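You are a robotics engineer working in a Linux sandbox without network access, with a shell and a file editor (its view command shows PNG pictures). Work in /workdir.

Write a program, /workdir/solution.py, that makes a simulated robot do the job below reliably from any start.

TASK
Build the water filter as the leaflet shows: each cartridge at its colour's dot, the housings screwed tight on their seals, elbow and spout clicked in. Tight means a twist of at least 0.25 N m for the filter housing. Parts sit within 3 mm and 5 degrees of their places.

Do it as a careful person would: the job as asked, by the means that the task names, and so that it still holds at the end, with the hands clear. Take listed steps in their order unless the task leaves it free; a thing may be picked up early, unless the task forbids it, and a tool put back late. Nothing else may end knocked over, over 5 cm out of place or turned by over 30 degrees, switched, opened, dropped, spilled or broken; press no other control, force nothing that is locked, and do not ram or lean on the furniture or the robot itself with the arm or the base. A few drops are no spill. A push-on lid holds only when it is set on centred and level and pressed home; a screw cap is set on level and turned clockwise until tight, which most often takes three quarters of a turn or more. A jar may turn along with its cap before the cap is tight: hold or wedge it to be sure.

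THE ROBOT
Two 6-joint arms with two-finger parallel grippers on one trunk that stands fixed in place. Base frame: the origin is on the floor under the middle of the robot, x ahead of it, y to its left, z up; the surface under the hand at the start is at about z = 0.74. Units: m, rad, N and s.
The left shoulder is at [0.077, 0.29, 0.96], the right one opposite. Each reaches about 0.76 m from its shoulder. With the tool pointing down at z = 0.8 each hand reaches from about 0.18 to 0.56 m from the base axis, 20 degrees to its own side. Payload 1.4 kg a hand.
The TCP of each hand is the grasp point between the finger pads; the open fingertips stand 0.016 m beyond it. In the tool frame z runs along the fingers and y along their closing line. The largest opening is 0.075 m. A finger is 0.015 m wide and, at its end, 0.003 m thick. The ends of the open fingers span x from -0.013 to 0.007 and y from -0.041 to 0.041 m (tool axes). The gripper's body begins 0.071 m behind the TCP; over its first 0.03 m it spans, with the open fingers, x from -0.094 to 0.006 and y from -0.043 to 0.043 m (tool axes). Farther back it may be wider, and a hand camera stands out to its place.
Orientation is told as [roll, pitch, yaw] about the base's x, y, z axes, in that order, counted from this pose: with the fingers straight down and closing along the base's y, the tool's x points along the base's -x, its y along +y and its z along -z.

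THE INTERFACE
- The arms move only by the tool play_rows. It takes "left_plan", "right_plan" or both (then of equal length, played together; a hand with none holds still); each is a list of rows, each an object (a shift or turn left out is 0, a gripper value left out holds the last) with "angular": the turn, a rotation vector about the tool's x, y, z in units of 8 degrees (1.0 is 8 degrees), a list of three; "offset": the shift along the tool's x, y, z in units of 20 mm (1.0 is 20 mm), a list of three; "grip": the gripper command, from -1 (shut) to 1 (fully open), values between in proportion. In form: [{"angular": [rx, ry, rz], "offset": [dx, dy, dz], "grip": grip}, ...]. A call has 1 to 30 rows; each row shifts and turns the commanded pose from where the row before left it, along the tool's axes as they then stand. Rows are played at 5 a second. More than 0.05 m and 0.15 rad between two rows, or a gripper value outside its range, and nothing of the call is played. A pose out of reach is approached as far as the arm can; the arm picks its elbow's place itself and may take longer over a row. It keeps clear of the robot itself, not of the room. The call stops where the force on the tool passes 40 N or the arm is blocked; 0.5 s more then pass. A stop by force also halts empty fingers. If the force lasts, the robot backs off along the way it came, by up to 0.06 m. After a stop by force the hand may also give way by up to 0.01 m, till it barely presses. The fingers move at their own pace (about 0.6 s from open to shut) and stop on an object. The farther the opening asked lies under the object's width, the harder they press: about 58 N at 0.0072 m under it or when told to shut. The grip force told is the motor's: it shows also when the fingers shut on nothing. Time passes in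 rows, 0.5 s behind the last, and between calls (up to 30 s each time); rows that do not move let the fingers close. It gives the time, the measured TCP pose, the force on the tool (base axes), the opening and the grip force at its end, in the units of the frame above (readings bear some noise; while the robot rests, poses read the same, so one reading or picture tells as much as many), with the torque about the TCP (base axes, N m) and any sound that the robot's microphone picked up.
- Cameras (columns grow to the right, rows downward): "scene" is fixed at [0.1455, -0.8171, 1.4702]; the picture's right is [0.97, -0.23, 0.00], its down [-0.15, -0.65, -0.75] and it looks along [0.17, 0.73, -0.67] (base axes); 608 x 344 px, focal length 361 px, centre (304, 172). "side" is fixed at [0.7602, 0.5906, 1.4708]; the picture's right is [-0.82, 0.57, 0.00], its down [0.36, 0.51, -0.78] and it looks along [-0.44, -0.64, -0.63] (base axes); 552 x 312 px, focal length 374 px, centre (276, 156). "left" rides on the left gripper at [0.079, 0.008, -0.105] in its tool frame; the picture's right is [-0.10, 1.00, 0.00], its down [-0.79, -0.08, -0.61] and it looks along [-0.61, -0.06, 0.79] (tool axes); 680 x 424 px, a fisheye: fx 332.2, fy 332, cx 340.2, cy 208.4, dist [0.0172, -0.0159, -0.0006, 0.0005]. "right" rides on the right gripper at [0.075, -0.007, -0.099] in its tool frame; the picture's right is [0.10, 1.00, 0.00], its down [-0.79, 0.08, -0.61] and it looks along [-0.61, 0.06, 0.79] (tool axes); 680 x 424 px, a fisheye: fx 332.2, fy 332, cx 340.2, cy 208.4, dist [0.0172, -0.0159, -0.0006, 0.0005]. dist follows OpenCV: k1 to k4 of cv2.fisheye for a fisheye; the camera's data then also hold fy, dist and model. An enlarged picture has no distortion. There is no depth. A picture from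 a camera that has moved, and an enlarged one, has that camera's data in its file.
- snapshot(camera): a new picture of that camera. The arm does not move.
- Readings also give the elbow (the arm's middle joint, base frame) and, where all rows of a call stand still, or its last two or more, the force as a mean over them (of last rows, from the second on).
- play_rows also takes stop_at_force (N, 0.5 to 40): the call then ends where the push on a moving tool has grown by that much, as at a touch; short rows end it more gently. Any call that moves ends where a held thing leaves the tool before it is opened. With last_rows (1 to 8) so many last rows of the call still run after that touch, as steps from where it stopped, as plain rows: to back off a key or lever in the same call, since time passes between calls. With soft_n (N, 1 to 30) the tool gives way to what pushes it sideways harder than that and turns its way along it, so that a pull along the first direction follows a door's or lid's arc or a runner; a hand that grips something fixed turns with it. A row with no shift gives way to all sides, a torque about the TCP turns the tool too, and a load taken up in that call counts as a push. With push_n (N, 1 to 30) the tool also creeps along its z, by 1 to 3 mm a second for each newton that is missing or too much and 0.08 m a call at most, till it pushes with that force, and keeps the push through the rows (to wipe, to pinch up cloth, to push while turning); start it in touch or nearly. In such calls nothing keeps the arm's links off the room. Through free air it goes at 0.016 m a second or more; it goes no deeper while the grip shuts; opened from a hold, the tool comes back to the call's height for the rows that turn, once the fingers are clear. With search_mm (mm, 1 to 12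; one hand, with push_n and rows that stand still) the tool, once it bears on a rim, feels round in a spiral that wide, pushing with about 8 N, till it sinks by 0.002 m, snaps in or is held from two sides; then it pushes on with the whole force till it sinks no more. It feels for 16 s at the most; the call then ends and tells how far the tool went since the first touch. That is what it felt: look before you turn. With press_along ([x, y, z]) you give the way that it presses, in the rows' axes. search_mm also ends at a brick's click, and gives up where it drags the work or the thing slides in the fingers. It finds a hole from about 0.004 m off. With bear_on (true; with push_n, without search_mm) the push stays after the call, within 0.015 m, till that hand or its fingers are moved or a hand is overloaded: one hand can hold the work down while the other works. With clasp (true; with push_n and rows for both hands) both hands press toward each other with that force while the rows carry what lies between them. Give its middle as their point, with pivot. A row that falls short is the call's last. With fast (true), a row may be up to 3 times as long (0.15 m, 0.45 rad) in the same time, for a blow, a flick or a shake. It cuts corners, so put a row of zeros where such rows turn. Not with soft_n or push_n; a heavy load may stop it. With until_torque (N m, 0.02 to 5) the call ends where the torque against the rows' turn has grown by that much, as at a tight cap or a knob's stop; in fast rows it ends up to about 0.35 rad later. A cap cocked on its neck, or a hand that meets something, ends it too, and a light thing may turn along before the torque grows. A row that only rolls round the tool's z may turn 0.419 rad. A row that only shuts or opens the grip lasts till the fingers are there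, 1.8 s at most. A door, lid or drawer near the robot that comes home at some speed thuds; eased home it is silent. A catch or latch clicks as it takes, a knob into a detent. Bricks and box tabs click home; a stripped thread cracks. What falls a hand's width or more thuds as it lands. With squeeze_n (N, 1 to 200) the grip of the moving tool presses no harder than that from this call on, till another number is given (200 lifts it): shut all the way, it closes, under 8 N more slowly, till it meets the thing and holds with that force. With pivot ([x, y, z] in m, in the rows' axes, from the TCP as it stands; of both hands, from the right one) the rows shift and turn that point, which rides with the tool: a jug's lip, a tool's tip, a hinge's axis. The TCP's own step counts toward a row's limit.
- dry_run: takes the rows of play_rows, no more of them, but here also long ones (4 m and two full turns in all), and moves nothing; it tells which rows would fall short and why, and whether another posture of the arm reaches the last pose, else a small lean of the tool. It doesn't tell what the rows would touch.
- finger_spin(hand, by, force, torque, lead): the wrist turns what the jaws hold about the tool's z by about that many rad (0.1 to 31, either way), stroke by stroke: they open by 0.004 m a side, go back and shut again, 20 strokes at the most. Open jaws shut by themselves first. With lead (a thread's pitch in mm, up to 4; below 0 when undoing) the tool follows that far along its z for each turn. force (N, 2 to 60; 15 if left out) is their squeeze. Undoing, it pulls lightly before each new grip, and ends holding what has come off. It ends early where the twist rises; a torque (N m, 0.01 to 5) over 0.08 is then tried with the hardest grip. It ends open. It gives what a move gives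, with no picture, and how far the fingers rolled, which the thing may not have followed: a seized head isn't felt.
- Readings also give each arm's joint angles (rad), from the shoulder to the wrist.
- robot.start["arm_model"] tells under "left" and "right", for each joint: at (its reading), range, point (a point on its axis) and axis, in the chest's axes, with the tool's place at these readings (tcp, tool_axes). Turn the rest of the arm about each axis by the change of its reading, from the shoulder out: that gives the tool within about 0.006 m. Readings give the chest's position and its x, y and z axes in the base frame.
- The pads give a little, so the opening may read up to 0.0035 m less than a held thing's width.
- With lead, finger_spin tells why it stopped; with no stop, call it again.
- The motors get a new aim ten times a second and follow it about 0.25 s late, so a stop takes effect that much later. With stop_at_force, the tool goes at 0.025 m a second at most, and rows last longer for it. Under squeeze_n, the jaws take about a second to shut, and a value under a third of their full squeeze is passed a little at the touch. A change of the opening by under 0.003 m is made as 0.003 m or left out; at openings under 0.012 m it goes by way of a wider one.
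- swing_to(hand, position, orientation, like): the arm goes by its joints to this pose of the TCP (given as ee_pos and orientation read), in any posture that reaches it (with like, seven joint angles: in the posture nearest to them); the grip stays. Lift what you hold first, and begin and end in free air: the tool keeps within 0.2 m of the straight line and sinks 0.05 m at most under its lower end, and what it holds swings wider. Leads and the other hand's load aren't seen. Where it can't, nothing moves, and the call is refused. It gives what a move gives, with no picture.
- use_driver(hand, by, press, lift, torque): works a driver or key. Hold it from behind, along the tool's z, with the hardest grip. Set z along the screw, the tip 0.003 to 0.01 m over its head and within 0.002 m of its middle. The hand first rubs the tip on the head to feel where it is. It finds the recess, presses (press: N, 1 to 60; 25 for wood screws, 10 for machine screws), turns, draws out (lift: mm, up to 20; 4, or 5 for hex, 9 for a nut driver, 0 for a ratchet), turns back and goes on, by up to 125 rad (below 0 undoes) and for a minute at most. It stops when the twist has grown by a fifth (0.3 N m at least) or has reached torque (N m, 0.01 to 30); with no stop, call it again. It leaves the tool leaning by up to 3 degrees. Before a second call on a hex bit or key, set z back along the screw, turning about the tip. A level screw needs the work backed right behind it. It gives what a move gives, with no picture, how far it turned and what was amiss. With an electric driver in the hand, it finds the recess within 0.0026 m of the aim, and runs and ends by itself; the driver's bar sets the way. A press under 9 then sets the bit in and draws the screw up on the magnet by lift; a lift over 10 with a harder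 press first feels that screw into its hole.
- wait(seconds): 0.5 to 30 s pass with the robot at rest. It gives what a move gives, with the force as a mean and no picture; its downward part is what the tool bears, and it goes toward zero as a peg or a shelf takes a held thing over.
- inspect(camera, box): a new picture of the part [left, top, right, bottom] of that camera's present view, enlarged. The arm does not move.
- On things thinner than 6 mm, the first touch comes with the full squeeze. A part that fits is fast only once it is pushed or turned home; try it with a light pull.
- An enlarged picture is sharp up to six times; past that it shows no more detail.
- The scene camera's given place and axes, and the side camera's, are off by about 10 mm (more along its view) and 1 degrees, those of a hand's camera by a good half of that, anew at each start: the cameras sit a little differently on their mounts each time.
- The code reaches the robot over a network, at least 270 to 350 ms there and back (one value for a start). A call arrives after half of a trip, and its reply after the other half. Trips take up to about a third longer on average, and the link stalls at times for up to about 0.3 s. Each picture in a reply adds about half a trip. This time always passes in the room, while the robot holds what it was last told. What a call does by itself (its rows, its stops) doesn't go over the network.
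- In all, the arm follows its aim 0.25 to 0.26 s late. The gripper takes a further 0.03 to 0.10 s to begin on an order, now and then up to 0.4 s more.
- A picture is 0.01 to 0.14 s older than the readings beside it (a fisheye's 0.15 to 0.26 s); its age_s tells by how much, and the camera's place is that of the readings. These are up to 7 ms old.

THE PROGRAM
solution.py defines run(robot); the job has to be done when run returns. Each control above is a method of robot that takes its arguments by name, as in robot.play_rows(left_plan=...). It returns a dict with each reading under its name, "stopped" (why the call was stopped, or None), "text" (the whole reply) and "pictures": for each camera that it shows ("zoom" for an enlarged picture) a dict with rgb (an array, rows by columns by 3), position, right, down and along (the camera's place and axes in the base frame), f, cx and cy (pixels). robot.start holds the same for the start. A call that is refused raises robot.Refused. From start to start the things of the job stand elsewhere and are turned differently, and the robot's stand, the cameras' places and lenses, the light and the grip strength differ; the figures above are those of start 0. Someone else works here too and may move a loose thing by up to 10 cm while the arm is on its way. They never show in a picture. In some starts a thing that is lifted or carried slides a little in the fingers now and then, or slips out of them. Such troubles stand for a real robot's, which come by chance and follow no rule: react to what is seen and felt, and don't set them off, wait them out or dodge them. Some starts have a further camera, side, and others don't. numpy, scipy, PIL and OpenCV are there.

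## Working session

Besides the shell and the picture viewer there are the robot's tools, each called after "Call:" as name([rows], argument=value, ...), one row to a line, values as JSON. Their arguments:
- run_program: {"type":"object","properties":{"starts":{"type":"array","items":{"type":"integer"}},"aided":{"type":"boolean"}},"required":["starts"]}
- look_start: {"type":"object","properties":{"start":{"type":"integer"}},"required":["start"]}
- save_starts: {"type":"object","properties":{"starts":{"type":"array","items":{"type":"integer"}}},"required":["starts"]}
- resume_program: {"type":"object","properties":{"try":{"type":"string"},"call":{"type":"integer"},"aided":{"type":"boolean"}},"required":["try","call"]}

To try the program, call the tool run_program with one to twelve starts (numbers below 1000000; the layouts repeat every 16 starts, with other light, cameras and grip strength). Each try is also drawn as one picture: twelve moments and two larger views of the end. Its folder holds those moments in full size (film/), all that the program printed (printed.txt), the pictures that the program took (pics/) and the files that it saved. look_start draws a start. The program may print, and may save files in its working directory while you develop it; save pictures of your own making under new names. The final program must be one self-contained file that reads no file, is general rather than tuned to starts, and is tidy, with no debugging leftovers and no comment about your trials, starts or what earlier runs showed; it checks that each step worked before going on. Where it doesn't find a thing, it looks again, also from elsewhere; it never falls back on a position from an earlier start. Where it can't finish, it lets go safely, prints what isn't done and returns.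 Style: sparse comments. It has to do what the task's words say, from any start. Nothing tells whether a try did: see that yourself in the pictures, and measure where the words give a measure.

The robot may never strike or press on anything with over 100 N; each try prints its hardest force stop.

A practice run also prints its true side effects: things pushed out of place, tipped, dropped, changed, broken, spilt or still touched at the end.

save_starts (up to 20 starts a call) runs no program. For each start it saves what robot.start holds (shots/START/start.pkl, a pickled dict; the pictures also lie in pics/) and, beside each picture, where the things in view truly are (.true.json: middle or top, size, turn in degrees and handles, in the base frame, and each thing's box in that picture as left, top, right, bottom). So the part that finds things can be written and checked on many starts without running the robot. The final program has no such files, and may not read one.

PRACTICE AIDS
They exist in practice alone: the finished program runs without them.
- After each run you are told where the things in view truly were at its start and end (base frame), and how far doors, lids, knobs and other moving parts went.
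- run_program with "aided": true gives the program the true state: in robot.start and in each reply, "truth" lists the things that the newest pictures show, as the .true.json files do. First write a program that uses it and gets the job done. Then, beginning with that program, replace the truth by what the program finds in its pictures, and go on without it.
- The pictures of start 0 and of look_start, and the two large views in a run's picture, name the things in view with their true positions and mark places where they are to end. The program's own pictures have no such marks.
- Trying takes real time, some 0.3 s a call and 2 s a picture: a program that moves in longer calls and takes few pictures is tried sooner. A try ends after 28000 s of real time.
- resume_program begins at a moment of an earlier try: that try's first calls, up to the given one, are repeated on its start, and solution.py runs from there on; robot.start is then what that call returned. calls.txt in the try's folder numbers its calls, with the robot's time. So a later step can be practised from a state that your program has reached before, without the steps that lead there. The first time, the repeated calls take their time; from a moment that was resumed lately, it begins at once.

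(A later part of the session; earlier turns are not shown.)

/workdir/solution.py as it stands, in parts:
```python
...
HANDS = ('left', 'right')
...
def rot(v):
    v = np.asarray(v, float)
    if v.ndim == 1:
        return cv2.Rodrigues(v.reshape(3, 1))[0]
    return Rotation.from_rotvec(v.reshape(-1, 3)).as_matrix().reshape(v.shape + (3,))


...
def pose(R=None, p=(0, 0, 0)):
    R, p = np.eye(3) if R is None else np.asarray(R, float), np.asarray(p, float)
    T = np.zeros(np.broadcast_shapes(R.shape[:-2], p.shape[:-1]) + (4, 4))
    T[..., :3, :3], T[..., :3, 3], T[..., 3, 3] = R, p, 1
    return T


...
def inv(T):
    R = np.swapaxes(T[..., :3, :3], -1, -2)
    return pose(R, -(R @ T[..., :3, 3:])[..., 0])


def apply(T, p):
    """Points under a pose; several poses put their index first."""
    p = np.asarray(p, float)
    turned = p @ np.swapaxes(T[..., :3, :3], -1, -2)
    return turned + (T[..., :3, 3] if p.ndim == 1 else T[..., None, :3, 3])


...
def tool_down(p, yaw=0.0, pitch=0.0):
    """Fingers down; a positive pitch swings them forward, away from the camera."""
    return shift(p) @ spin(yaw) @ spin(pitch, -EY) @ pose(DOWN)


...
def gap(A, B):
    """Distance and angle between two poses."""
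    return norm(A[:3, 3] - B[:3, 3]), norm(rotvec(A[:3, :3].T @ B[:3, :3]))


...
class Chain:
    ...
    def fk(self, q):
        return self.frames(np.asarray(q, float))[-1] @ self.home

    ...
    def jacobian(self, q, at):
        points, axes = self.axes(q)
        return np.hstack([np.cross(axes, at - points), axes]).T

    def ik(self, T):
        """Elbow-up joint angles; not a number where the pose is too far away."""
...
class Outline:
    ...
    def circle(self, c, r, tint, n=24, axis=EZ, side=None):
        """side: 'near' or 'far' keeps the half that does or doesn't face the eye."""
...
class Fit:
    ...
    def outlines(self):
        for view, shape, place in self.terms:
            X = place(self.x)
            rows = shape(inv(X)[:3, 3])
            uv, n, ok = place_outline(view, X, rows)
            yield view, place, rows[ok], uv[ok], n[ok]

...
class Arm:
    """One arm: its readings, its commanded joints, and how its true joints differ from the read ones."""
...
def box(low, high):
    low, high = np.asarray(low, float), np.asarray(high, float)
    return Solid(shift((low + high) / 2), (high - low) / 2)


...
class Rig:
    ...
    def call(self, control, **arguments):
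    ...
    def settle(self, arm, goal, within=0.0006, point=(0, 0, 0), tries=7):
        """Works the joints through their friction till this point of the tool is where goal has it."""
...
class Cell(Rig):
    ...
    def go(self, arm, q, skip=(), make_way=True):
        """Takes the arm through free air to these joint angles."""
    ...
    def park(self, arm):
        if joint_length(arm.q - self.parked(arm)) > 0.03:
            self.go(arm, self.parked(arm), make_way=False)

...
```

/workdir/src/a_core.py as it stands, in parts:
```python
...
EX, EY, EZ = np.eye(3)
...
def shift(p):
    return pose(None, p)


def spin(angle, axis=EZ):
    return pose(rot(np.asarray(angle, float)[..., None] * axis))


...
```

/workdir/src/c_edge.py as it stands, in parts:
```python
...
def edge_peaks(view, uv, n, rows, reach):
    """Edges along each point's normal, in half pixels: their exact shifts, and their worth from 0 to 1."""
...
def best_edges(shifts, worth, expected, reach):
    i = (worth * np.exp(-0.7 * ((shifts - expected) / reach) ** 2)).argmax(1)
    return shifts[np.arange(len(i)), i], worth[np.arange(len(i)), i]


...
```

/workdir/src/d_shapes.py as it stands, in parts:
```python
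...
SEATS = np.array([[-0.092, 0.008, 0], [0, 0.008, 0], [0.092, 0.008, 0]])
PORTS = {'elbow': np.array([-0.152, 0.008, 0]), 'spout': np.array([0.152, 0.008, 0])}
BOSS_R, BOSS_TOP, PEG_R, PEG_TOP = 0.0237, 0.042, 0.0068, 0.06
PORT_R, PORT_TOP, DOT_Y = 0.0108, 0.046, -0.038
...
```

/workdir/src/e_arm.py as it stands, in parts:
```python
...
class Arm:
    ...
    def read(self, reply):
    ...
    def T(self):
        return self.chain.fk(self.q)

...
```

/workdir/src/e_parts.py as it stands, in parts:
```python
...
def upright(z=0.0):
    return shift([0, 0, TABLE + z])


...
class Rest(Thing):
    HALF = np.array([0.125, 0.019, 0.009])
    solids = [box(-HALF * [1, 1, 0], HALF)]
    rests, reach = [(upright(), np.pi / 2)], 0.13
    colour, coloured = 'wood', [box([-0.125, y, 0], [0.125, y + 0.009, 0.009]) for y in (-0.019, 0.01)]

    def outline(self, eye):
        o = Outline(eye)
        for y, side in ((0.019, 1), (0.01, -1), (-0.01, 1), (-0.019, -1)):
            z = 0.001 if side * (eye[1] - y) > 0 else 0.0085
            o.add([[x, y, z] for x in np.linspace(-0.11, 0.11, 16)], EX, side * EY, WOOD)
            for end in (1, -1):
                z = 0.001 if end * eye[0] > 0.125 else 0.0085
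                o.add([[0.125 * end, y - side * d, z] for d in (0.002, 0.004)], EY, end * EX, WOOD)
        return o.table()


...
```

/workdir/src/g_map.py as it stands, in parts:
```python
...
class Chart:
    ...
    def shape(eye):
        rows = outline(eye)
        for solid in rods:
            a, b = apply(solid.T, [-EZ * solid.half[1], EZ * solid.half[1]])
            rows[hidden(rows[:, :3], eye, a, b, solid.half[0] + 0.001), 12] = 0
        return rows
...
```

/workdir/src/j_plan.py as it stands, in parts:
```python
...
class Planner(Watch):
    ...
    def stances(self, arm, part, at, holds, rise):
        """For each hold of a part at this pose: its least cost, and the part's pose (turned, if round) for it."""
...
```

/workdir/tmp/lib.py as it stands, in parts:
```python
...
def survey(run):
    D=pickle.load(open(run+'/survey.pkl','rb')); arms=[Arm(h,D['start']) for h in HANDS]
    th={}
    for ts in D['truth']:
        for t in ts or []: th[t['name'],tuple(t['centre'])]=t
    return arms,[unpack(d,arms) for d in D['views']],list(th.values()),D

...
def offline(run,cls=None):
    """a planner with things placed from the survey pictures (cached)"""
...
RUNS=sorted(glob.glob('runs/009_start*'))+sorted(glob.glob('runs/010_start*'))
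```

```bash
cd /workdir && cat src/i_see.py src/j_plan.py src/dev1.py exp1.py tmp/lib.py tmp/d3.py tmp/d2.py
```

```text
# ---------------------------------------------------------------- keeping track of the things

class Watch(Cell):
    """Knows where the things of the job are."""

    def __init__(self, robot):
        super().__init__(robot)
        self.base, self.leaflet, self.rest = Base('base'), Leaflet('leaflet'), Rest('wooden rest')
        self.seals = [Seal('seal') for _ in SEATS]
        self.cartridges = [Cartridge('cartridge') for _ in SEATS]
        self.housings = [Housing('housing') for _ in SEATS]
        self.elbow, self.spout = Elbow('elbow'), Spout('spout')
        self.things = [self.base, self.leaflet, *self.cartridges, *self.seals, self.elbow, *self.housings,
                       self.spout, self.rest]
        self.dots = None

    def missing(self):
        return [t for t in self.things if t.T is None]

    def survey(self):
        views = self.scan(WORK_AREA, 16)
        self.base.T = self.calibrate(views)
        self.search(views)
        dots = apply(self.base.T, SEATS * [1, 0, 0] + [0, DOT_Y, PLATE[2]])
        self.dots = colour_names([colour_at(views, dot + ball_ring(0, 0.004, 0, 5)[:, :3]) for dot in dots])
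        shades = [colour_at(views, apply(c.T, ball_ring(0.085, 0.0135, 0, 8)[:, :3])) for c in self.cartridges]
        for cartridge, shade in zip(self.cartridges, colour_names(shades)):
            cartridge.name, cartridge.shade = f'{shade} cartridge', shade

    def search(self, views):
        """Looks in these pictures, and then in more, till every thing is found."""
        for attempt in range(4):
            self.unseen = UNSEEN if self.leaflet.T is None else UNSEEN[:1]
            chart = Chart(views)
            for kind in dict.fromkeys(type(t) for t in self.missing()):
                self.seek(chart, [t for t in self.missing() if type(t) is kind])
            if not self.missing():
                self.unseen = []
                return
            views += self.scan(WORK_AREA, 10)
        raise Trouble('not found: ' + ', '.join(t.name for t in self.missing()))

    def seek(self, chart, wanted):
        kind = wanted[0]
        others = lambda: [t for t in self.things if t.T is not None and not self.holder(t)
                          and {type(t), type(kind)} != {Seal, Rest}]
        free = ~footprint(others(), 0.008) & (chart.X[:, None] > 0.16) & (np.abs(chart.Y) < 0.66)
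        if kind is self.leaflet:
            free &= chart.X[:, None] > self.base.T[0, 3]
        doubtful = []

        def accept(T):
            thing = wanted.pop(0)
            thing.T = T
            free[footprint([thing], 0.012)] = False

        for score, guess in islice(chart.guesses(kind, free), 8 + 5 * len(wanted)):
            share, T = locate(kind, chart.views, guess)
            if share > kind.sure and not self.overlaps(kind, T, others()):
                accept(T)
            else:
                doubtful.append((score * share, share, T))
            if not wanted:
                return
        for _, share, T in sorted(doubtful, key=lambda d: -d[0])[:2 + len(wanted)]:
            if wanted and share > 0.3 and not self.overlaps(kind, T, others()):
                share, T = locate(kind, self.close_looks(kind, T, 2), T) if isinstance(kind, Part) else (1, T)
                if share > kind.sure - 0.15:
                    accept(T)

    def overlaps(self, thing, T, others):
        inner = [(T @ solid.T)[:3, 3] for solid in thing.solids] + [apply(T, thing.middle)]
        return any(solid.moved(t.T).distance(np.array(inner)).min() < -0.001 for t in others for solid in t.solids)

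    def holder(self, thing):
        return next((arm for arm in self.arms if arm.held is thing), None)

    def in_sight(self, arm, cameras, points, skip=()):
        """For each camera pose, the share of the points that nothing hides."""
        eyes = cameras[:, :3, 3]
        block_gripper(arm.lens, inv(arm.mount), arm.width)
        p = apply(inv(cameras), points)
        shown = arm.lens.clear(arm.lens.pixel(p), np.linalg.norm(p, axis=-1))
        arm.lens.blocked[:] = 9
        rays = points[:, None] + unit(eyes[:, None] - points)[:, :, None] * np.arange(0.012, 0.17, 0.012)[:, None]
        other = self.other(arm)
        places, radii = other.balls(other.q, load=np.zeros((0, 4)))
        rays = rays.reshape(-1, *rays.shape[2:])
        zero = np.zeros(rays.shape[1])
        known = [solid for solid in self.solids(skip) if solid not in self.unseen]
        free = np.minimum(solid_gaps(rays, zero, known), ball_gaps(rays, zero, places, radii + 0.002)) > 0
        return (shown & free.reshape(shown.shape)).mean(1)

    def good_view(self, arm, points, skip, unlike=(), near=0.17, far=0.36, low=0.3, alone=False):
        """The worth and joint angles of a look at these points, from a side unlike those given."""
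        middle = points.mean(0)
        q, cameras = self.viewpoints(self.space(arm, alone=alone), middle, near, far, low, 200)
        if not len(q):
            return 0.0, None
        way = cameras[:, :3, 3] - middle
        worth = self.in_sight(arm, cameras, points, skip) ** 2 * (near / np.linalg.norm(way, axis=1)) ** 0.5
        for side in unlike:
            worth *= np.linalg.norm(np.cross(unit(way), unit(side)), axis=1) ** 2
        worth *= 1 - 0.15 * np.minimum(joint_length(q - arm.q), 1)
        return worth.max(), q[worth.argmax()]

    def close_looks(self, thing, T, count):
        """Enlarged pictures of what lies at T, from several sides."""
        points, views = apply(T, thing.balls[::len(thing.balls) // 6 + 1, :3]), []
        for _ in range(count):
            unlike = [view.T[:3, 3] - points.mean(0) for view in views]
            options = [(*self.good_view(arm, points, [thing], unlike, low=0.6, alone=True), arm)
                       for arm in self.arms if not arm.held]
            worth, q, arm = max(options, key=lambda option: option[0])
            if worth > 0:
                views += self.visit([(arm, q)], apply(T, thing.middle), thing.reach + 0.025)
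        return views

    def find_again(self, thing):
        """Looks for a thing that isn't where it was, first near that place."""
        last, thing.T = apply(thing.T, thing.middle), None
        near = np.linalg.norm((WORK_AREA - last)[:, :2], axis=1) < 0.2
        self.unseen = UNSEEN[:1]
        self.search(self.scan(WORK_AREA[near] if near.any() else WORK_AREA, 6))

    def gauge(self, arm, views, doubt=1.0):
        """Refines how a part sits in the hand, and where that is against the base.

        Returns the share of its outline that was found. The base is taken as known and the cameras' places as
        slightly wrong; the grasp that is kept includes the arm's own error in this posture.
        """
        part, tool, grasp = arm.held, arm.T, arm.grasp
        part.T = tool @ inv(grasp)
        spread = np.r_[np.array([0.002, 0.0008, 0.002, 0.015, 0.06, 0.015]) * doubt,
                       np.tile([0.0012] * 3 + [0.004] * 3, len(views))]
        if not part.round:
            spread[3:6] = np.maximum(spread[3:6], 0.05 * doubt * np.abs(grasp[2, :3]))
        near = [t for t in self.things if t is not self.base and t.T is not None and norm(t.T[:3, 3] - part.T[:3, 3]) < 0.3]
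        focus = shift(part.T[:3, 3])
        error = lambda x, k: focus @ nudge(x[6 * k + 6:6 * k + 12]) @ inv(focus)
        held = lambda x: tool @ nudge(x[:6]) @ inv(grasp)
        own = next(k for k, view in enumerate(views) if view.arm is arm)
        part_terms, base_terms = [], []
        for k, view in enumerate(views):
            to_camera = inv(view.T)
            part_terms.append((view, behind(part.outline, part.T, [t for t in near + [self.base] if t is not part]),
                               lambda x, k=k, C=to_camera: C @ inv(error(x, k)) @ error(x, own) @ held(x)))
            base_terms.append((view, behind(self.base.outline, self.base.T, near),
                               lambda x, k=k, C=to_camera: C @ inv(error(x, k)) @ self.base.T))
        fit = Fit(base_terms, spread).search(5).refine((3, 2))
        fit = Fit(part_terms + base_terms, spread, fit.x).search(8 * doubt ** 0.5).search(4).refine((3, 2, 2))
        part.T = error(fit.x, own) @ held(fit.x)
        arm.grasp = inv(part.T) @ tool
        self.fit = fit
        return fit


# ---------------------------------------------------------------- choosing holds

TURNS = spin(np.radians(np.arange(0, 360, 10)))
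BACK = 0.04
NO_LOAD = np.zeros((0, 4))


def backed(tool, distance=BACK):
    return tool @ shift(-distance * EZ)


def raised(T, height):
    return shift(height * EZ) @ T


def opening(part, width):
    return np.minimum(width + part.play, OPEN)


class Planner(Watch):
    """Chooses how to take a part so that it can be put in its place, if need be by way of the other hand."""

    def stances(self, arm, part, at, holds, rise):
        """For each hold of a part at this pose: its least cost, and the part's pose (turned, if round) for it."""
        poses = at @ TURNS if part.round else at[None]
        tools = (poses[:, None] @ holds.poses).reshape(-1, 4, 4)
        width, cost = (np.tile(each, len(poses)) for each in (holds.width, holds.cost))
        steps = [tools, backed(tools), raised(tools, rise), backed(tools, BACK / 2), raised(tools, rise / 2)]
        q = np.array([arm.chain.ik(T) for T in steps])
        margin = arm.chain.margin(q).min(0)
        cost = np.where(margin > 0.04, cost + 0.6 * np.exp(-np.maximum(margin, 0) / 0.12), np.inf)
        other = self.other(arm)
        parked, solids = other.balls(self.parked(other), load=NO_LOAD), self.solids([part])
        for each in np.unique(width):
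            for k, (own, span) in enumerate([(1, 1), (1, 1), (0, 0), (1, 1), (0, 0)]):
                some = np.flatnonzero((width == each) & np.isfinite(cost))
                space = Space(arm, solids + [solid.moved(at) for solid in part.solids] * own, parked,
                              opening(part, each) if span else each, NO_LOAD)
                room = space.clearance(q[k, some])
                cost[some] += np.where(room > part.room, 0.1 * np.exp(-np.maximum(room, 0) / 0.003), np.inf)
        cost = cost.reshape(len(poses), -1)
        return cost.min(0), poses[cost.argmin(0)]

    def meetings(self, giver, part, gives, takes, rounds=3):
        """Hand-overs found by trying: rows of (cost, giver's hold, giver's tool pose, taker's hold, its grasp)."""
        taker, rng, found = self.other(giver), self.rng, []
        solids = self.solids([part])
        tools = pose(Rotation.random(9000, random_state=rng).as_matrix(),
                     rng.uniform([0.28, -0.14, 0.9], [0.52, 0.14, 1.12], (9000, 3)))
        q = giver.chain.ik(tools)
        keep = giver.chain.margin(q) > 0.15
        tools, q = tools[keep], q[keep]
        keep = Space(giver, solids, None, OPEN, NO_LOAD).clearance(q) > 0.015
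        tools, q = tools[keep], q[keep]
        chance = lambda holds: unit(np.exp(-(holds.cost - holds.cost.min()) / 0.6) ** 0.5) ** 2
        if not np.isfinite(gives.cost.min() + takes.cost.min()):
            return found
        for _ in range(rounds):
            n = 15000
            i, j, k = rng.choice(len(gives.cost), n, p=chance(gives)), rng.choice(len(takes.cost), n, p=chance(takes)), rng.integers(len(q), size=n)
            grasps = (TURNS[rng.integers(len(TURNS), size=n)] if part.round else np.eye(4)) @ takes.poses[j]
            places = tools[k] @ inv(gives.poses[i])
            taken = places @ grasps
            steps = np.array([q[k], giver.chain.ik(backed(tools[k])), taker.chain.ik(taken), taker.chain.ik(backed(taken))])
            margin = np.minimum(giver.chain.margin(steps[:2]).min(0), taker.chain.margin(steps[2:]).min(0))
            cost = gives.cost[i] + takes.cost[j] + 0.6 * np.exp(-np.maximum(margin, 0) / 0.12)
            live = np.flatnonzero(margin > 0.08)[:1500]
            widths = opening(part, gives.width[i])[:, None], opening(part, takes.width[j])[:, None]
            for a, b in ((0, 2), (1, 2), (0, 3)):
                one, two = giver.balls(steps[a, live], widths[0][live], NO_LOAD), taker.balls(steps[b, live], widths[1][live], NO_LOAD)
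                load = apply(places[live], part.balls[:, :3]), part.balls[:, 3]
                room = np.min([ball_gaps(*one, *two), ball_gaps(*load, *two) + 0.002, ball_gaps(*load, *one) + 0.002,
                               solid_gaps(*load, TRUNK + solids) - 0.02,
                               solid_gaps(two[0][:, 4:], two[1][4:], TRUNK + solids) - 0.01], 0)
                cost[live] += 0.3 * np.exp(-np.maximum(room, 0) / 0.004)
                live = live[room > 0.003]
            found += [(cost[m], i[m], tools[k[m]], j[m], grasps[m]) for m in live]
        return sorted(found, key=lambda meeting: meeting[0])

    def by_way_of(self, giver, part, takes):
        """For each hold of the giver: the cost of handing over to one of these holds, and of what follows."""
        cost = np.full(len(part.holds.cost), np.inf)
        for total, i, *_ in self.meetings(giver, part, part.holds, part.holds.costing(takes), 6):
            cost[i] = min(cost[i], total + 1.0)
        return cost
import pickle, time
np.set_printoptions(precision=4, suppress=True, linewidth=200)
def packview(v):
    d={k:x for k,x in v.__dict__.items() if k not in ('soft','blocked','cache','arm')}
    d['arm']=v.arm.name; d['rgb']=cv2.imencode('.png',v.rgb)[1]
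    return d
def run(robot):
    c=Cell(robot); t=time.process_time(); log=[]
    call=c.call
    def spy(name,**k):
        r=call(name,**k)
        if name in('snapshot','inspect'): log.append(r.get('truth'))
        return r
    c.call=spy
    V=c.scan(WORK_AREA,16)
    B=c.calibrate(V)
    print('cpu',round(time.process_time()-t,1),len(V),B[:2,3],round(np.degrees(np.arctan2(B[1,0],B[0,0])),1))
    cal=[(a.offset,a.flex,a.mount) for a in c.arms]
    pickle.dump(dict(views=[packview(v) for v in V],truth=log,cal=cal,B=B,start={k:v for k,v in robot.start.items() if k!='truth'}),open('survey.pkl','wb'))
    if abs(B[1,3]+.037)<.004 or abs(B[1,3]-.054)<.003:
        th={t['name']:t for ts in log for t in ts or []}; Z=[]
        for name,size in (('blue inlet elbow',.04),('swan-neck spout',.11),('filter housing',.08),('green filter cartridge',.07),('red seal',.04)):
            p=np.array(th[name]['centre']); arm=c.left if p[1]>0 else c.right
            q,C=c.viewpoints(c.space(arm,alone=True),p,.2,.3,low=.4)
            d=unit(C[:,:3,3]-p); ch=[int(d[:,2].argmax())]
            for _ in range(4): ch.append(int((d@d[ch].T).max(1).argmin()))
            for v in c.visit([(arm,q[k]) for k in ch],p,size): v.tag=name; Z.append(v)
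        pickle.dump(dict(views=[packview(v) for v in Z],truth=log[-len(Z):]),open('zoom.pkl','wb'))
import pickle,glob,json,time,sys
exec(''.join(open('/workdir/src/'+f).read() for f in sorted(__import__('os').listdir('/workdir/src')) if f[1]=='_'))
np.set_printoptions(precision=4,suppress=True,linewidth=200)
def draw(fit,sc=1.0,ims=None):
    out=[]
    for k,(view,place,rows,uv,n) in enumerate(fit.outlines()):
        im=cv2.resize(view.rgb[:,:,::-1].copy(),None,fx=sc,fy=sc,interpolation=cv2.INTER_CUBIC) if ims is None else ims[k]
        if len(rows):
          d,g=best_edges(*edge_peaks(view,uv,n,rows,2*view.zoom**.5),0,2*view.zoom**.5)
          for p,dd,gg in zip(uv,d,g):
            cv2.circle(im,tuple(int(round(((a+.5)*sc-.5)*4)) for a in p),5,(0,255,0) if abs(dd)<1.2 and gg>0.25 else (0,0,255),-1,cv2.LINE_AA,2)
        out.append(im)
    return out
def mont(ims,cols=2,name='tmp/m.png',sc=1):
    h=max(i.shape[0] for i in ims); w=max(i.shape[1] for i in ims)
    ims=[cv2.copyMakeBorder(i,0,h-i.shape[0],0,w-i.shape[1],0) for i in ims]
    while len(ims)%cols: ims.append(ims[0]*0)
    m=np.vstack([np.hstack(ims[i:i+cols]) for i in range(0,len(ims),cols)])
    cv2.imwrite(name,cv2.resize(m,None,fx=sc,fy=sc,interpolation=cv2.INTER_AREA))
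def toolT(d,h): return pose(Rotation.from_euler('xyz',d[h+'_orientation']).as_matrix()@DOWN,d[h+'_ee_pos'])

def oldviews(run,arms):
    out=[]
    for l in pickle.load(open(run+'/log.pkl','rb'))['log']:
        if l['cam'] not in HANDS: continue
        a=arms[HANDS.index(l['cam'])]; a.read(l['read']); v=View(l['pic']); v.arm,v.reading,v.width,v.tag,v.truth=a,a.reading.copy(),a.width,l['tag'],l['truth']; out.append(v)
    return out
def unpack(d,arms):
    v=View.__new__(View); v.__dict__.update(d); v.rgb=cv2.imdecode(d['rgb'],1); v.arm=arms[HANDS.index(d['arm'])]
    v.soft=cv2.GaussianBlur(v.rgb.astype(np.float32),(0,0),.7); v.blocked=np.full((v.h,v.w),9.,np.float32); v.cache={}
    block_gripper(v,inv(v.arm.mount),v.width); return v
def survey(run):
    D=pickle.load(open(run+'/survey.pkl','rb')); arms=[Arm(h,D['start']) for h in HANDS]
    th={}
    for ts in D['truth']:
        for t in ts or []: th[t['name'],tuple(t['centre'])]=t
    return arms,[unpack(d,arms) for d in D['views']],list(th.values()),D

def calibrated(run):
    import os
    arms,V,th,D=survey(run); f=run+'/cal2.pkl'
    if not os.path.exists(f):
        for a in arms: fit_mount(a,[v for v in V if v.arm is a][:6])
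        for v in V: v.T=camera_pose(v)
        c=Cell.__new__(Cell); c.arms=arms; S={}; B=c.learn(V,S,D['B']); B=c.learn(V,S,B)
        pickle.dump(([(a.offset,a.flex,a.mount,a.chain.__dict__,a.fingers) for a in arms],B),open(f,'wb'))
    C,B=pickle.load(open(f,'rb'))
    for a,c in zip(arms,C):
        a.offset,a.flex,a.mount,_,a.fingers=c; a.chain=Chain.__new__(Chain); a.chain.__dict__.update(c[3])
    for v in V: v.T=camera_pose(v); v.blocked[:]=9; block_gripper(v,inv(v.arm.mount),v.width)
    b=[t for t in th if 'base' in t['name']][0]; G=B@inv(pose(rot(EZ*np.radians(b['yaw'])),b['centre'][:2]+[.74]))
    for t in th: t['p']=apply(G,t['centre']); t['a']=np.radians(t['yaw'])+np.arctan2(G[1,0],G[0,0])
    return arms,V,th,B

def offline(run,cls=None):
    """a planner with things placed from the survey pictures (cached)"""
    import os
    arms,V,th,B=calibrated(run); D=pickle.load(open(run+'/survey.pkl','rb'))
    class R: start=D['start']
    c=(cls or Planner)(R); c.left,c.right=c.arms=arms; c.base.T=B; f=run+'/things.pkl'
    for a in arms: a.reading=c.parked(a); a.width=OPEN
    if not os.path.exists(f):
        c.close_looks=lambda *a:V; c.scan=lambda *a:[]
        try: c.search(V)
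        except Trouble as e: print(e)
        dots = apply(B, SEATS * [1, 0, 0] + [0, DOT_Y, PLATE[2]])
        print(run,colour_names([colour_at(V, d + ball_ring(0, 0.004, 0, 5)[:, :3]) for d in dots]),end=' ')
        sh=colour_names([colour_at(V, apply(k.T, ball_ring(0.085, 0.0135, 0, 8)[:, :3])) for k in c.cartridges])
        for k,s in zip(c.cartridges,sh): k.name=s+' '+k.name
        for t in c.things[1:]:
            if t.T is not None:
                m=apply(t.T,t.middle if t is not c.leaflet else [.0965,0,0]); print(round(1000*min(norm((m-u['p'])[:2]) for u in th if t.name.split()[0] in u['name'])),end=' ')
        print(flush=True)
        pickle.dump([(t.name,t.T) for t in c.things],open(f,'wb'))
    for t,(n,T) in zip(c.things,pickle.load(open(f,'rb'))): t.name,t.T=n,T
    c.unseen=[]
    return c
RUNS=sorted(glob.glob('runs/009_start*'))+sorted(glob.glob('runs/010_start*'))
exec(open('/workdir/tmp/lib.py').read())
for r in RUNS[int(sys.argv[1]):int(sys.argv[2])]:
    t=time.time(); offline(r)
exec(open('/workdir/tmp/lib.py').read())
runs=sorted(glob.glob('runs/009_start*'))+sorted(glob.glob('runs/010_start*'))
for r in runs[int(sys.argv[1]):int(sys.argv[2])]:
    arms,V,th,B=calibrated(r); C=Chart(V); b=Base('b'); b.T=B; l=Leaflet('l'); t=[t for t in th if t['name']=='leaflet'][0]; l.T=shift([*t['p'][:2],.74])@spin(t['a']+np.pi/2)@shift([-.0965,0,0])
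    ok=~footprint([b,l],.01)&(Chart.X[:,None]>.17)&(abs(Chart.Y)<.64); line=r[-2:]
    h=Housing('h'); G=C.guesses(h,6,ok)
    for t in th:
        if 'housing' in t['name']:
            g=[(k,s,T) for k,(s,T) in enumerate(G) if norm((apply(T,h.middle)-t['p'])[:2])<.03][:3]
            line+=' | '+(' '.join(f"#{k} {s:.2f} {locate(h,V,T)[0]:.2f}" for k,s,T in g) or '---, ')
    line+=' FP %.2f'%max(s for s,T in G if all(norm((apply(T,h.middle)-t['p'])[:2])>.06 for t in th if 'housing' in t['name']))
    print(line,flush=True)
```

View /workdir/start0/pics/000_side.png

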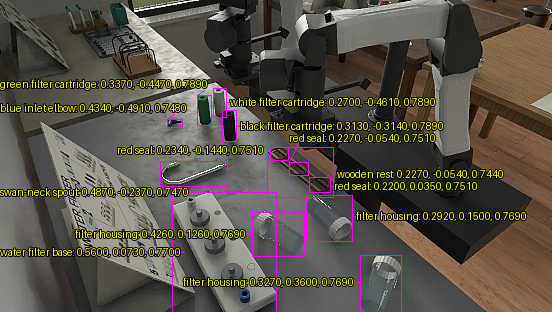

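```bash
cd /workdir && cat > tmp/q1.py <<'E'
exec(open('/workdir/tmp/lib.py').read())
def seat(c,p,k):
    B=c.base.T
    if isinstance(p,Seal): return B@shift(SEATS[k]+EZ*0.042)
    if isinstance(p,Cartridge): return B@shift(SEATS[k]+EZ*BOSS_TOP)
    if isinstance(p,Housing): return B@shift(SEATS[k]+EZ*0.032)
    if p is c.elbow: return B@shift(PORTS['elbow']+EZ*(PORT_TOP-STEM_LONG))@spin(np.pi)
    return B@shift(PORTS['spout']+EZ*(PORT_TOP-STEM_LONG))
for r in RUNS[int(sys.argv[1]):int(sys.argv[2])]:
    c=offline(r); line=r[-2:]+' B %.2f %.2f %4d'%(*c.base.T[:2,3],np.degrees(np.arctan2(c.base.T[1,0],c.base.T[0,0])))
    t=time.time()
    for ps in (c.seals,c.cartridges,c.housings,[c.elbow],[c.spout]):
        line+=' |'
        for k,p in enumerate(ps):
            if p.T is None: line+=' ---'; continue
            S=seat(c,p,k)
            pk=[c.stances(a,p,p.T,p.holds,0.03)[0] for a in c.arms]
            pl=[c.stances(a,p,S,p.holds,p.rise)[0] for a in c.arms]
            d=min((a+b).min() for a,b in zip(pk,pl))
            f=lambda x:''.join(n if np.isfinite(v.min()) else '.' for n,v in zip('LR',x))
            line+=f' {f(pk)}>{f(pl)}'+('%.1f'%d if np.isfinite(d) else ' H ')
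            p.T=S if not isinstance(p,Seal) else S@shift(-EZ*.014)
    print(line,round(time.time()-t),flush=True)
E
(timeout 550 python tmp/q1.py 0 8 > tmp/o1 2>&1 &  timeout 550 python tmp/q1.py 8 16 > tmp/o2 2>&1; wait); cat tmp/o1 tmp/o2
```

```text
16 B 0.55 0.07  -94 | ..>.. H  ..>.. H  ..>.. H  | .R>LR H  .R>LR0.1 LR>LR0.0 | L.>LR0.1 LR>LR0.1 LR>LR0.3 | .R>L. H  | .R>LR1.6 8
17 B 0.46 0.02  129 | ..>.. H  ..>.. H  ..>.. H  | .R>LR0.1 LR>LR0.0 LR>LR0.1 | L.>LR0.1 LR>LR0.1 L.>LR0.1 | .R>.. H  | .R>LR H  9
18 B 0.49 -0.02  -90 | ..>.. H  ..>.. H  ..>.. H  | .R>LR0.1 .R>LR0.1 LR>LR0.0 | LR>LR0.3 ..>LR H  --- | .R>L. H  | .R>LR1.8 7
19 B 0.47 0.01   59 | ..>.. H  ..>.. H  ..>.. H  | LR>LR0.0 LR>LR0.1 LR>LR0.0 | L.>LR H  L.>LR0.1 L.>LR0.1 | .R>.R H  | .R>LR H  10
20 B 0.48 0.05  -88 | ..>.. H  ..>.. H  ..>.. H  | LR>LR0.1 .R>LR0.1 LR>LR0.0 | L.>LR0.1 L.>LR0.1 L.>LR H  | .R>L. H  | .R>LR H  9
21 B 0.57 -0.04 -105 | ..>.. H  ..>.. H  ..>.. H  | .R>LR0.1 .R>LR0.1 LR>LR0.0 | L.>LR0.2 LR>LR0.1 --- | .R>.. H  | .R>LR2.1 6
22 B 0.51 0.07  -82 | ..>.. H  ..>.. H  ..>.. H  | LR>LR0.1 LR>LR0.1 LR>LR0.0 | L.>LR0.1 LR>LR0.4 L.>LR0.2 | .R>L. H  | .R>LR H  7
23 B 0.42 -0.04  -88 | ..>.. H  ..>.. H  ..>.. H  | LR>LR0.1 .R>LR0.1 LR>LR0.0 | L.>LR0.1 LR>LR H  LR>LR0.1 | .R>L. H  | .R>LR H  9
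24 B 0.53 0.05  -73 | ..>.. H  ..>.. H  ..>.. H  | .R>LR0.1 .R>LR0.1 LR>LR0.0 | LR>LR0.1 L.>LR0.2 L.>LR0.1 | .R>L. H  | .R>LR H  8
25 B 0.45 0.17   75 | ..>.. H  ..>.. H  ..>.. H  | LR>LR0.1 LR>LR0.1 LR>LR0.1 | L.>LR0.2 LR>LR0.1 L.>LR H  | .R>LR H  | LR>LR H  9
26 B 0.59 0.03  103 | ..>.. H  ..>.. H  ..>.. H  | LR>LR0.0 LR>LR0.0 LR>LR0.0 | LR>LR0.1 L.>LR0.1 L.>LR0.1 | .R>.. H  | .R>LR H  7
27 B 0.55 0.10   92 | ..>.. H  ..>.. H  ..>.. H  | LR>LR0.0 .R>LR0.1 LR>LR0.1 | L.>LR H  L.>LR0.1 LR>LR0.1 | .R>.R H  | .R>LR H  8
28 B 0.56 -0.09  121 | ..>.. H  ..>.. H  ..>.. H  | .R>LR0.1 LR>LR0.1 .R>LR0.1 | LR>LR0.6 LR>LR0.1 L.>LR H  | ..>.. H  | .R>LR H  7
29 B 0.48 -0.01 -107 | ..>.. H  ..>.. H  ..>.. H  | LR>LR0.0 .R>LR0.1 LR>LR0.0 | LR>LR H  L.>LR H  L.>LR0.1 | .R>L. H  | .R>LR H  9
30 B 0.47 -0.02  117 | ..>.. H  ..>.. H  ..>.. H  | LR>LR0.0 .R>LR0.1 LR>LR0.1 | L.>LR1.1 LR>LR H  L.>LR0.8 | .R>.R H  | .R>LR H  9
31 B 0.39 -0.09  -85 | ..>.. H  ..>.. H  ..>.. H  | .R>LR0.1 .R>LR0.1 LR>LR0.1 | LR>LR0.1 LR>LR0.2 LR>LR0.1 | .R>L. H  | .R>LR H  9
```

```bash
cd /workdir && rm -f tmp/w7.pkl tmp/sight.pkl tmp/m_*.png && python - <<'E'
import re
p='src/e_parts.py'; s=open(p).read()
s=s.replace("""    solids = [box(-HALF * [1, 1, 0], HALF)]
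    rests, reach = [(upright(), np.pi / 2)], 0.13
    colour, coloured = 'wood', [box([-0.125, y, 0], [0.125, y + 0.009, 0.009]) for y in (-0.019, 0.01)]
""","""    solids = [box([-0.125, y, 0], [0.125, y + 0.009, 0.009]) for y in (-0.019, 0.01)]
    rests, reach, colour, coloured = [(upright(), np.pi / 2)], 0.13, 'wood', solids
""").replace("    HALF = np.array([0.125, 0.019, 0.009])\n","")
open(p,'w').write(s)
E
cat > src/dev1.py <<'E'
import pickle, time, base64, zlib, traceback
np.set_printoptions(precision=4, suppress=True, linewidth=200)
LOG=[]; NOTE=open('note.txt','w') if 'NOFILE' not in globals() else None; NCALL=[0]
def note(*a):
    print(f'[{NCALL[0]}]',*a,file=NOTE,flush=True)
def packview(v):
    d={k:x for k,x in v.__dict__.items() if k not in ('soft','blocked','cache','arm')}
    d['arm']=v.arm.name; d['rgb']=cv2.imencode('.png',v.rgb)[1]
    return d
def drawfit(fit,name):
    out={}
    for view,place,rows,uv,n in fit.outlines():
        im=out.setdefault(id(view),view.rgb[:,:,::-1].copy())
        if len(rows):
            d,g=best_edges(*edge_peaks(view,uv,n,rows,2*view.zoom**.5),0,2*view.zoom**.5)
            for p,dd,gg in zip(uv,d,g):
                cv2.circle(im,tuple(int(round(a*4)) for a in p),5,(0,255,0) if abs(dd)<1.2 and gg>0.25 else (0,0,255),-1,cv2.LINE_AA,2)
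    ims=list(out.values()); h=max(i.shape[0] for i in ims)
    cv2.imwrite(f'f{NCALL[0]:03d}_{name}.jpg',np.hstack([cv2.copyMakeBorder(i,0,h-i.shape[0],0,0,0) for i in ims]))
class Spy:
    def __init__(s,robot): s.r=robot; s.start=robot.start; s.Refused=robot.Refused; s.job=None; s.truth=None
    def __getattr__(s,name):
        def f(**k):
            NCALL[0]+=1
            r=getattr(s.r,name)(**k)
            if r.get('truth'): s.truth=r['truth']
            LOG.append(dict(n=NCALL[0],name=name,k={a:(len(b) if a.endswith('plan') else b) for a,b in k.items()},r={a:b for a,b in r.items() if a not in('pictures',)}))
            if r.get('stopped'): note('STOPPED',r['stopped'])
            if r.get('sound') or r.get('sounds'): note('SOUND',r.get('sound') or r.get('sounds'))
            return r
        return f
def plain(o,job,top=False):
    if not top:
        if any(o is a for a in job.arms): return ('@arm',o.name)
        if any(o is t for t in job.things): return ('@thing',[o is t for t in job.things].index(True))
    if isinstance(o,(list,tuple)): return ('@seq',type(o).__name__,[plain(x,job) for x in o])
    if isinstance(o,dict): return ('@dict',[(plain(k,job),plain(v,job)) for k,v in o.items()])
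    if type(o).__name__ in globals() and hasattr(o,'__dict__'):
        d={k:v for k,v in o.__dict__.items() if k not in('robot','fit','cache','soft','blocked','rgb','views') and not callable(v)}
        return ('@obj',type(o).__name__,{k:plain(v,job) for k,v in d.items()})
    return o
def revive(o,job):
    if isinstance(o,tuple):
        if o[0]=='@arm': return job.arms[HANDS.index(o[1])]
        if o[0]=='@thing': return job.things[o[1]]
        if o[0]=='@seq': return (list if o[1]=='list' else tuple)(revive(x,job) for x in o[2])
        if o[0]=='@dict': return {revive(k,job):revive(v,job) for k,v in o[1]}
        if o[0]=='@obj':
            x=globals()[o[1]].__new__(globals()[o[1]]); x.__dict__.update({k:revive(v,job) for k,v in o[2].items()})
            if o[1]=='View': x.blocked=np.full((x.h,x.w),9.,np.float32)
            return x
    return o
def save(job):
    S=dict(n=NCALL[0],job=plain(job,job,True),arms=[plain(a,job,True) for a in job.arms],things=[plain(t,job,True) for t in job.things])
    open(f'ck{NCALL[0]:04d}.pkl','wb').write(zlib.compress(pickle.dumps(S))); note('CHECKPOINT')
def load(cls,robot,data):
    S=pickle.loads(zlib.decompress(data)); job=cls.__new__(cls); NCALL[0]=S['n']
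    job.arms=[Arm.__new__(Arm) for _ in HANDS]; job.things=[globals()[t[1]].__new__(globals()[t[1]]) for t in S['things']]
    for x,o in zip(job.arms+job.things,S['arms']+S['things']): x.__dict__.update({k:revive(v,job) for k,v in o[2].items()})
    job.__dict__.update({k:revive(v,job) for k,v in S['job'][2].items() if k not in('arms','things')}); job.robot=robot
    return job
def begin(cls,robot):
    robot=Spy(robot)
    job=load(cls,robot,base64.b64decode(STATE)) if 'STATE' in globals() else cls(robot)
    play=job.play
    def played(arm,aims,*a,**k):
        try: return play(arm,aims,*a,**k)
        finally: LOG[-1].update(arm=arm.name,aim=np.array(aims)[-1],reading=arm.reading.copy(),T=arm.T,J=arm.motors.jacobian(arm.reading,arm.motors.fk(arm.reading)[:3,3]))
    job.play=played
    return job
def true_of(job,name,cam='scene'):
    """true things by name, in the true base's frame (mm), with yaw"""
    r=job.call('snapshot',camera=cam); th=r.get('truth') or []
    b=[t for t in th if 'base' in t['name']]
    if b: job.trueB=pose(rot(EZ*np.radians(b[0]['yaw'])),b[0]['centre'][:2]+[.74])
    return [(t['name'][:14],(apply(inv(job.trueB),t['centre'])*1000).round(1).tolist(),t.get('yaw'),t.get('size')) for t in th if name in t['name']]
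def finish():
    pickle.dump(LOG,open('log.pkl','wb'))
E
cat > mk.sh <<'E'
#!/bin/sh
# mk.sh [-c checkpoint.pkl] extra files
cd /workdir
if [ "$1" = "-c" ]; then python -c "import base64,sys;print('STATE=',base64.b64encode(open(sys.argv[1],'rb').read()))" $2 > tmp/state.py; shift; shift; S=tmp/state.py; fi
cat src/[a-z]_*.py $S "$@" > solution.py && python -m py_compile solution.py
E
cat > exp2.py <<'E'
def run(robot):
    c=begin(Planner,robot); t=time.process_time()
    try:
        c.survey(); save(c)
        note('cpu',time.process_time()-t,c.dots)
        for x in true_of(c,''): note(x)
        for t in c.things: note(t.name,(apply(inv(c.base.T)@t.T,t.middle)*1000).round(1))
        arm=c.right; c.park(c.left)
        T=tool_down([0.42,-0.15,0.98],0.1,0.4); c.go(arm,arm.chain.ik(T))
        for d in ([0,0,0],[.002,0,0],[0,.002,0],[0,0,-.002],[-.001,-.001,.001],[0,0,-.02],[.001,0,0],[0,-.001,0],[0,0,-.01]):
            T=shift(d)@T; n=NCALL[0]; m=c.settle(arm,T); note('settle',d,round(m*1000,2),NCALL[0]-n,round(gap(arm.T,T)[1],4))
        note(arm.leads)
        r=c.call('dry_run',right_plan=[{'offset':[0,0,1]}]); note(r['text'],list(r))
        r=c.call('play_rows',right_plan=[{'offset':[0,0,0]}]); note(r['text'],list(r))
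    except Exception: note(traceback.format_exc()); print('EXC')
    finish()
E
sh mk.sh src/dev1.py exp2.py
```

```text
(no output)
```

Call:
run_program(starts=[20,16], aided=true)

```text
start 20: the program ran to its end; ended at 192 s after 105 calls; force stops 0; side effects: none; picture: runs/011_start20/film.png
truly, at the start (base frame, m): water filter base middle [0.491, 0.054, 0.77], turned -89.0 degrees; red seal middle [0.36, 0.074, 0.751], turned -90.0 degrees; white filter cartridge middle [0.456, -0.34, 0.789], turned 118.0 degrees; red seal middle [0.36, -0.016, 0.751], turned -90.0 degrees; black filter cartridge middle [0.372, -0.185, 0.789], turned -150.0 degrees; red seal middle [0.36, -0.106, 0.751], turned -90.0 degrees; green filter cartridge middle [0.357, -0.326, 0.789], turned 12.0 degrees; filter housing middle [0.356, 0.335, 0.769], turned 27.0 degrees; filter housing middle [0.505, 0.492, 0.769], turned 94.0 degrees; filter housing middle [0.508, 0.314, 0.769], turned 20.0 degrees; swan-neck spout middle [0.558, -0.195, 0.747], turned -94.0 degrees; blue inlet elbow middle [0.569, -0.308, 0.748], turned -119.0 degrees; wooden rest middle [0.36, -0.016, 0.744], turned -90.0 degrees; leaflet middle [0.718, 0.142, 0.873], turned -91.0 degrees
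truly, at the end (base frame, m): water filter base middle [0.491, 0.054, 0.77], turned -89.0 degrees; red seal middle [0.36, 0.074, 0.751], turned -90.0 degrees; white filter cartridge middle [0.456, -0.34, 0.789], turned 118.0 degrees; red seal middle [0.36, -0.016, 0.751], turned -90.0 degrees; black filter cartridge middle [0.372, -0.185, 0.789], turned -150.0 degrees; red seal middle [0.36, -0.106, 0.751], turned -90.0 degrees; green filter cartridge middle [0.357, -0.326, 0.789], turned 12.0 degrees; filter housing middle [0.356, 0.335, 0.769], turned 27.0 degrees; filter housing middle [0.505, 0.492, 0.769], turned 94.0 degrees; filter housing middle [0.508, 0.314, 0.769], turned 20.0 degrees; swan-neck spout middle [0.558, -0.195, 0.747], turned -94.0 degrees; blue inlet elbow middle [0.569, -0.308, 0.748], turned -119.0 degrees; wooden rest middle [0.36, -0.016, 0.744], turned -90.0 degrees; leaflet middle [0.718, 0.142, 0.873], turned -91.0 degrees

start 16: the program ran to its end; ended at 207 s after 112 calls; force stops 0; side effects: none; picture: runs/011_start16/film.png
truly, at the start (base frame, m): water filter base middle [0.56, 0.073, 0.77], turned -94.0 degrees; red seal middle [0.22, 0.035, 0.751], turned -86.0 degrees; white filter cartridge middle [0.27, -0.461, 0.789], turned 1.0 degrees; red seal middle [0.227, -0.054, 0.751], turned -86.0 degrees; black filter cartridge middle [0.313, -0.314, 0.789], turned 12.0 degrees; red seal middle [0.234, -0.144, 0.751], turned -86.0 degrees; green filter cartridge middle [0.337, -0.447, 0.789], turned 48.0 degrees; filter housing middle [0.292, 0.15, 0.769], turned -91.0 degrees; filter housing middle [0.327, 0.36, 0.769], turned 28.0 degrees; filter housing middle [0.426, 0.126, 0.769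], turned 106.0 degrees; swan-neck spout middle [0.487, -0.237, 0.747], turned -93.0 degrees; blue inlet elbow middle [0.434, -0.491, 0.748], turned -124.0 degrees; wooden rest middle [0.227, -0.054, 0.744], turned -86.0 degrees
truly, at the end (base frame, m): water filter base middle [0.56, 0.073, 0.77], turned -94.0 degrees; red seal middle [0.22, 0.035, 0.751], turned -86.0 degrees; white filter cartridge middle [0.27, -0.461, 0.789], turned 1.0 degrees; red seal middle [0.227, -0.054, 0.751], turned -86.0 degrees; black filter cartridge middle [0.313, -0.314, 0.789], turned 12.0 degrees; red seal middle [0.234, -0.144, 0.751], turned -86.0 degrees; green filter cartridge middle [0.337, -0.447, 0.789], turned 48.0 degrees; filter housing middle [0.292, 0.15, 0.769], turned -91.0 degrees; filter housing middle [0.327, 0.36, 0.769], turned 28.0 degrees; filter housing middle [0.426, 0.126, 0.769], turned 106.0 degrees; swan-neck spout middle [0.487, -0.237, 0.747], turned -93.0 degrees; blue inlet elbow middle [0.434, -0.491, 0.748], turned -124.0 degrees; wooden rest middle [0.227, -0.054, 0.744], turned -86.0 degrees; leaflet middle [0.746, -0.07, 0.873], turned -91.0 degrees
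```

```bash
cd /workdir && cut -c1-330 runs/011_start20/note.txt; grep -A12 settle runs/011_start16/note.txt | head -14; ls runs/011_start20; cat > tmp/k1.py <<'E'
import pickle,sys,numpy as np
np.set_printoptions(precision=3,suppress=True,linewidth=200)
for r in sys.argv[1:]:
  L=pickle.load(open(r+'/log.pkl','rb'))
  for arm in('left','right'):
    E=[];Tq=[]
    for l in L:
        if l.get('arm')==arm and not l['r']['stopped']:
            E.append(l['aim']-l['reading']); Tq.append(l['J'].T@np.r_[l['r'][arm+'_force'],l['r'][arm+'_moment']])
    E=np.array(E);Tq=np.array(Tq)
    print(arm,len(E),[np.polyfit(E[:,j],Tq[:,j],1).round(2).tolist() for j in range(6)],[round(np.corrcoef(E[:,j],Tq[:,j])[0,1],2) for j in range(6)])
E
python tmp/k1.py runs/011_start20 runs/011_start16
```

```text
[53] CHECKPOINT
[53] cpu 27.733306358 ['white', 'black', 'green']
[54] ('water filter b', [0.0, 0.0, 30.0], -89.0, [0.35, 0.11, 0.06])
[54] ('red seal', [-22.3, -130.6, 11.0], -90.0, [0.057, 0.057, 0.004])
[54] ('white filter c', [393.3, -41.9, 49.0], 118.0, [0.037, 0.037, 0.098])
[54] ('red seal', [67.7, -132.2, 11.0], -90.0, [0.057, 0.057, 0.004])
[54] ('black filter c', [236.9, -123.2, 49.0], -150.0, [0.037, 0.037, 0.098])
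[54] ('red seal', [157.7, -133.8, 11.0], -90.0, [0.057, 0.057, 0.004])
[54] ('green filter c', [377.6, -140.6, 49.0], 12.0, [0.037, 0.037, 0.098])
[54] ('filter housing', [-283.3, -130.1, 29.0], 27.0, [0.058, 0.058, 0.117])
[54] ('filter housing', [-437.7, 21.6, 29.0], 94.0, [0.058, 0.058, 0.117])
[54] ('filter housing', [-259.7, 21.5, 29.0], 20.0, [0.058, 0.058, 0.117])
[54] ('swan-neck spou', [250.1, 62.6, 7.0], -94.0, [0.099, 0.015, 0.189])
[54] ('blue inlet elb', [363.3, 71.7, 8.0], -119.0, [0.032, 0.016, 0.046])
[54] ('wooden rest', [67.7, -132.2, 4.0], -90.0, [0.25, 0.038, 0.009])
[54] ('leaflet', [-84.0, 228.5, 133.0], -91.0, [0.42, 0.193, 0.265])
[54] base [0. 0. 0.]
[54] leaflet [-89.3 132.2   0. ]
[54] green cartridge [ 376.8 -143.1    0. ]
[54] white cartridge [392.7 -45.1   0. ]
[54] black cartridge [ 236.3 -125.8    0. ]
[54] seal [ -21.5 -130.7    9. ]
[54] seal [  68.1 -132.5    9. ]
[54] seal [ 157.2 -135.4    9. ]
[54] elbow [363.7  67.6   8. ]
[54] housing [-283.5 -129.7   28. ]
[54] housing [-437.    21.3   28. ]
[54] housing [-259.2   21.4   28. ]
[54] spout [249.9  57.9   6.1]
[54] wooden rest [  67.5 -133.2    0. ]
[61] settle [0, 0, 0] 0.17 6 0.0011
[67] settle [0.002, 0, 0] 0.85 6 0.0019
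[73] settle [0, 0.002, 0] 0.42 6 0.0027
[79] settle [0, 0, -0.002] 0.97 6 0.0042
[85] settle [-0.001, -0.001, 0.001] 0.79 6 0.0029
[90] settle [0, 0, -0.02] 0.27 5 0.0009
[96] settle [0.001, 0, 0] 0.35 6 0.0021
[100] settle [0, -0.001, 0] 0.48 4 0.0064
[103] settle [0, 0, -0.01] 0.49 3 0.0046
[103] [[-0.0026 -0.0157 -0.0063 -0.0067 -0.0029 -0.0054]
 [ 0.      0.      0.      0.      0.      0.    ]
 [-0.0006  0.0095  0.0031  0.0056  0.0026  0.0014]]
[104] every row is in reach ['stopped', 'text', 'every row is in reach', 'truth', 'pictures']
[105] time_s: 192.3
left_ee_pos: [0.2754, 0.4392, 1.068]
left_orientation: [0.079, -0.344, 0.305]
left_force: [0.3, 0.4, 0.6]
left_mean force: [0.48, 0.32, -0.32]
left_moment: [0.07, -0.07, 0.01]
left_gripper_width: 0.075
left_grasp_force: 0.0
left_joint angles: [-0.538, -0.164, 0.0, 1.618, 1.333, 1.571, -0.218]
left_elbow: [0.0401, 0.2879, 1.2199]
right_ee_pos: [0.4327, -0.1448, 0.9554]
right_orientation: [-0.023, -0.45, 0.145]
right_force: [-4.4, -1.3, -0.5]
right_mean force: [-4.03, -1.64, -1.34]
right_moment: [-0.01, -0.07, -0.02]
right_gripper_width: 0.075
right_grasp_force: 0.1
right_joint angles: [0.428, 0.272, 0.0, 1.628, 0.812, 1.716, 0.257]
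right_elbow: [0.1431, -0.262, 1.2141]
right joints allow a turn about the tool's z of: [1.745, -2.443]
chest position: [-0.0001, -0.0, 0.9599]
chest axes: [[1.0, 0.0, 0.0], [0.0, 1.0, 0.0], [0.0, 0.0, 1.0]] ['stopped', 'text', 'time_s', 'left_ee_pos', 'left_orientation', 'left_force', 'left_mean force', 'left_moment', 'left_gripper_width', 'left_grasp_force', 'left_joint angles', 'left_elbow', 'right_ee_pos', 'right_orientation', 'right_force', 'right_mean force', 'rig
[65] settle [0, 0, 0] 0.96 6 0.0034
[71] settle [0.002, 0, 0] 1.46 6 0.0024
[77] settle [0, 0.002, 0] 0.75 6 0.003
[83] settle [0, 0, -0.002] 1.09 6 0.0039
[89] settle [-0.001, -0.001, 0.001] 2.01 6 0.0046
[95] settle [0, 0, -0.02] 0.79 6 0.0026
[99] settle [0.001, 0, 0] 0.36 4 0.0024
[105] settle [0, -0.001, 0] 0.59 6 0.0008
[110] settle [0, 0, -0.01] 0.47 5 0.0019
[110] [[-0.0034 -0.0173 -0.005  -0.0152 -0.0037 -0.0067]
 [ 0.      0.      0.      0.      0.      0.    ]
 [-0.0009  0.0123  0.0146 -0.0003 -0.0002  0.0018]]
[111] every row is in reach ['stopped', 'text', 'every row is in reach', 'truth', 'pictures']
[112] time_s: 207.1
calls.txt
ck0053.pkl
film
film.png
log.pkl
note.txt
pics
printed.txt
solution.py
left 14 [[-34.92, 0.06], [18.91, -0.02], [-120.78, 0.02], [53.33, 0.15], [6.33, -0.03], [-15.29, 0.02]] [np.float64(-0.32), np.float64(0.29), np.float64(-0.58), np.float64(0.39), np.float64(0.33), np.float64(-0.44)]
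right 61 [[-46.31, -0.0], [17.65, 0.13], [-120.8, 0.11], [43.34, 0.09], [-3.56, 0.02], [-5.01, -0.02]] [np.float64(-0.21), np.float64(0.42), np.float64(-0.71), np.float64(0.36), np.float64(-0.15), np.float64(-0.13)]
left 15 [[-17.23, 0.06], [9.61, 0.05], [-80.41, -0.46], [33.18, -0.03], [0.82, -0.07], [10.56, -0.04]] [np.float64(-0.1), np.float64(0.14), np.float64(-0.51), np.float64(0.31), np.float64(0.03), np.float64(0.28)]
right 65 [[-52.98, -0.08], [17.17, 0.09], [-67.83, 0.35], [39.63, 0.3], [1.77, 0.01], [-3.4, -0.01]] [np.float64(-0.4), np.float64(0.39), np.float64(-0.63), np.float64(0.4), np.float64(0.1), np.float64(-0.14)]
```

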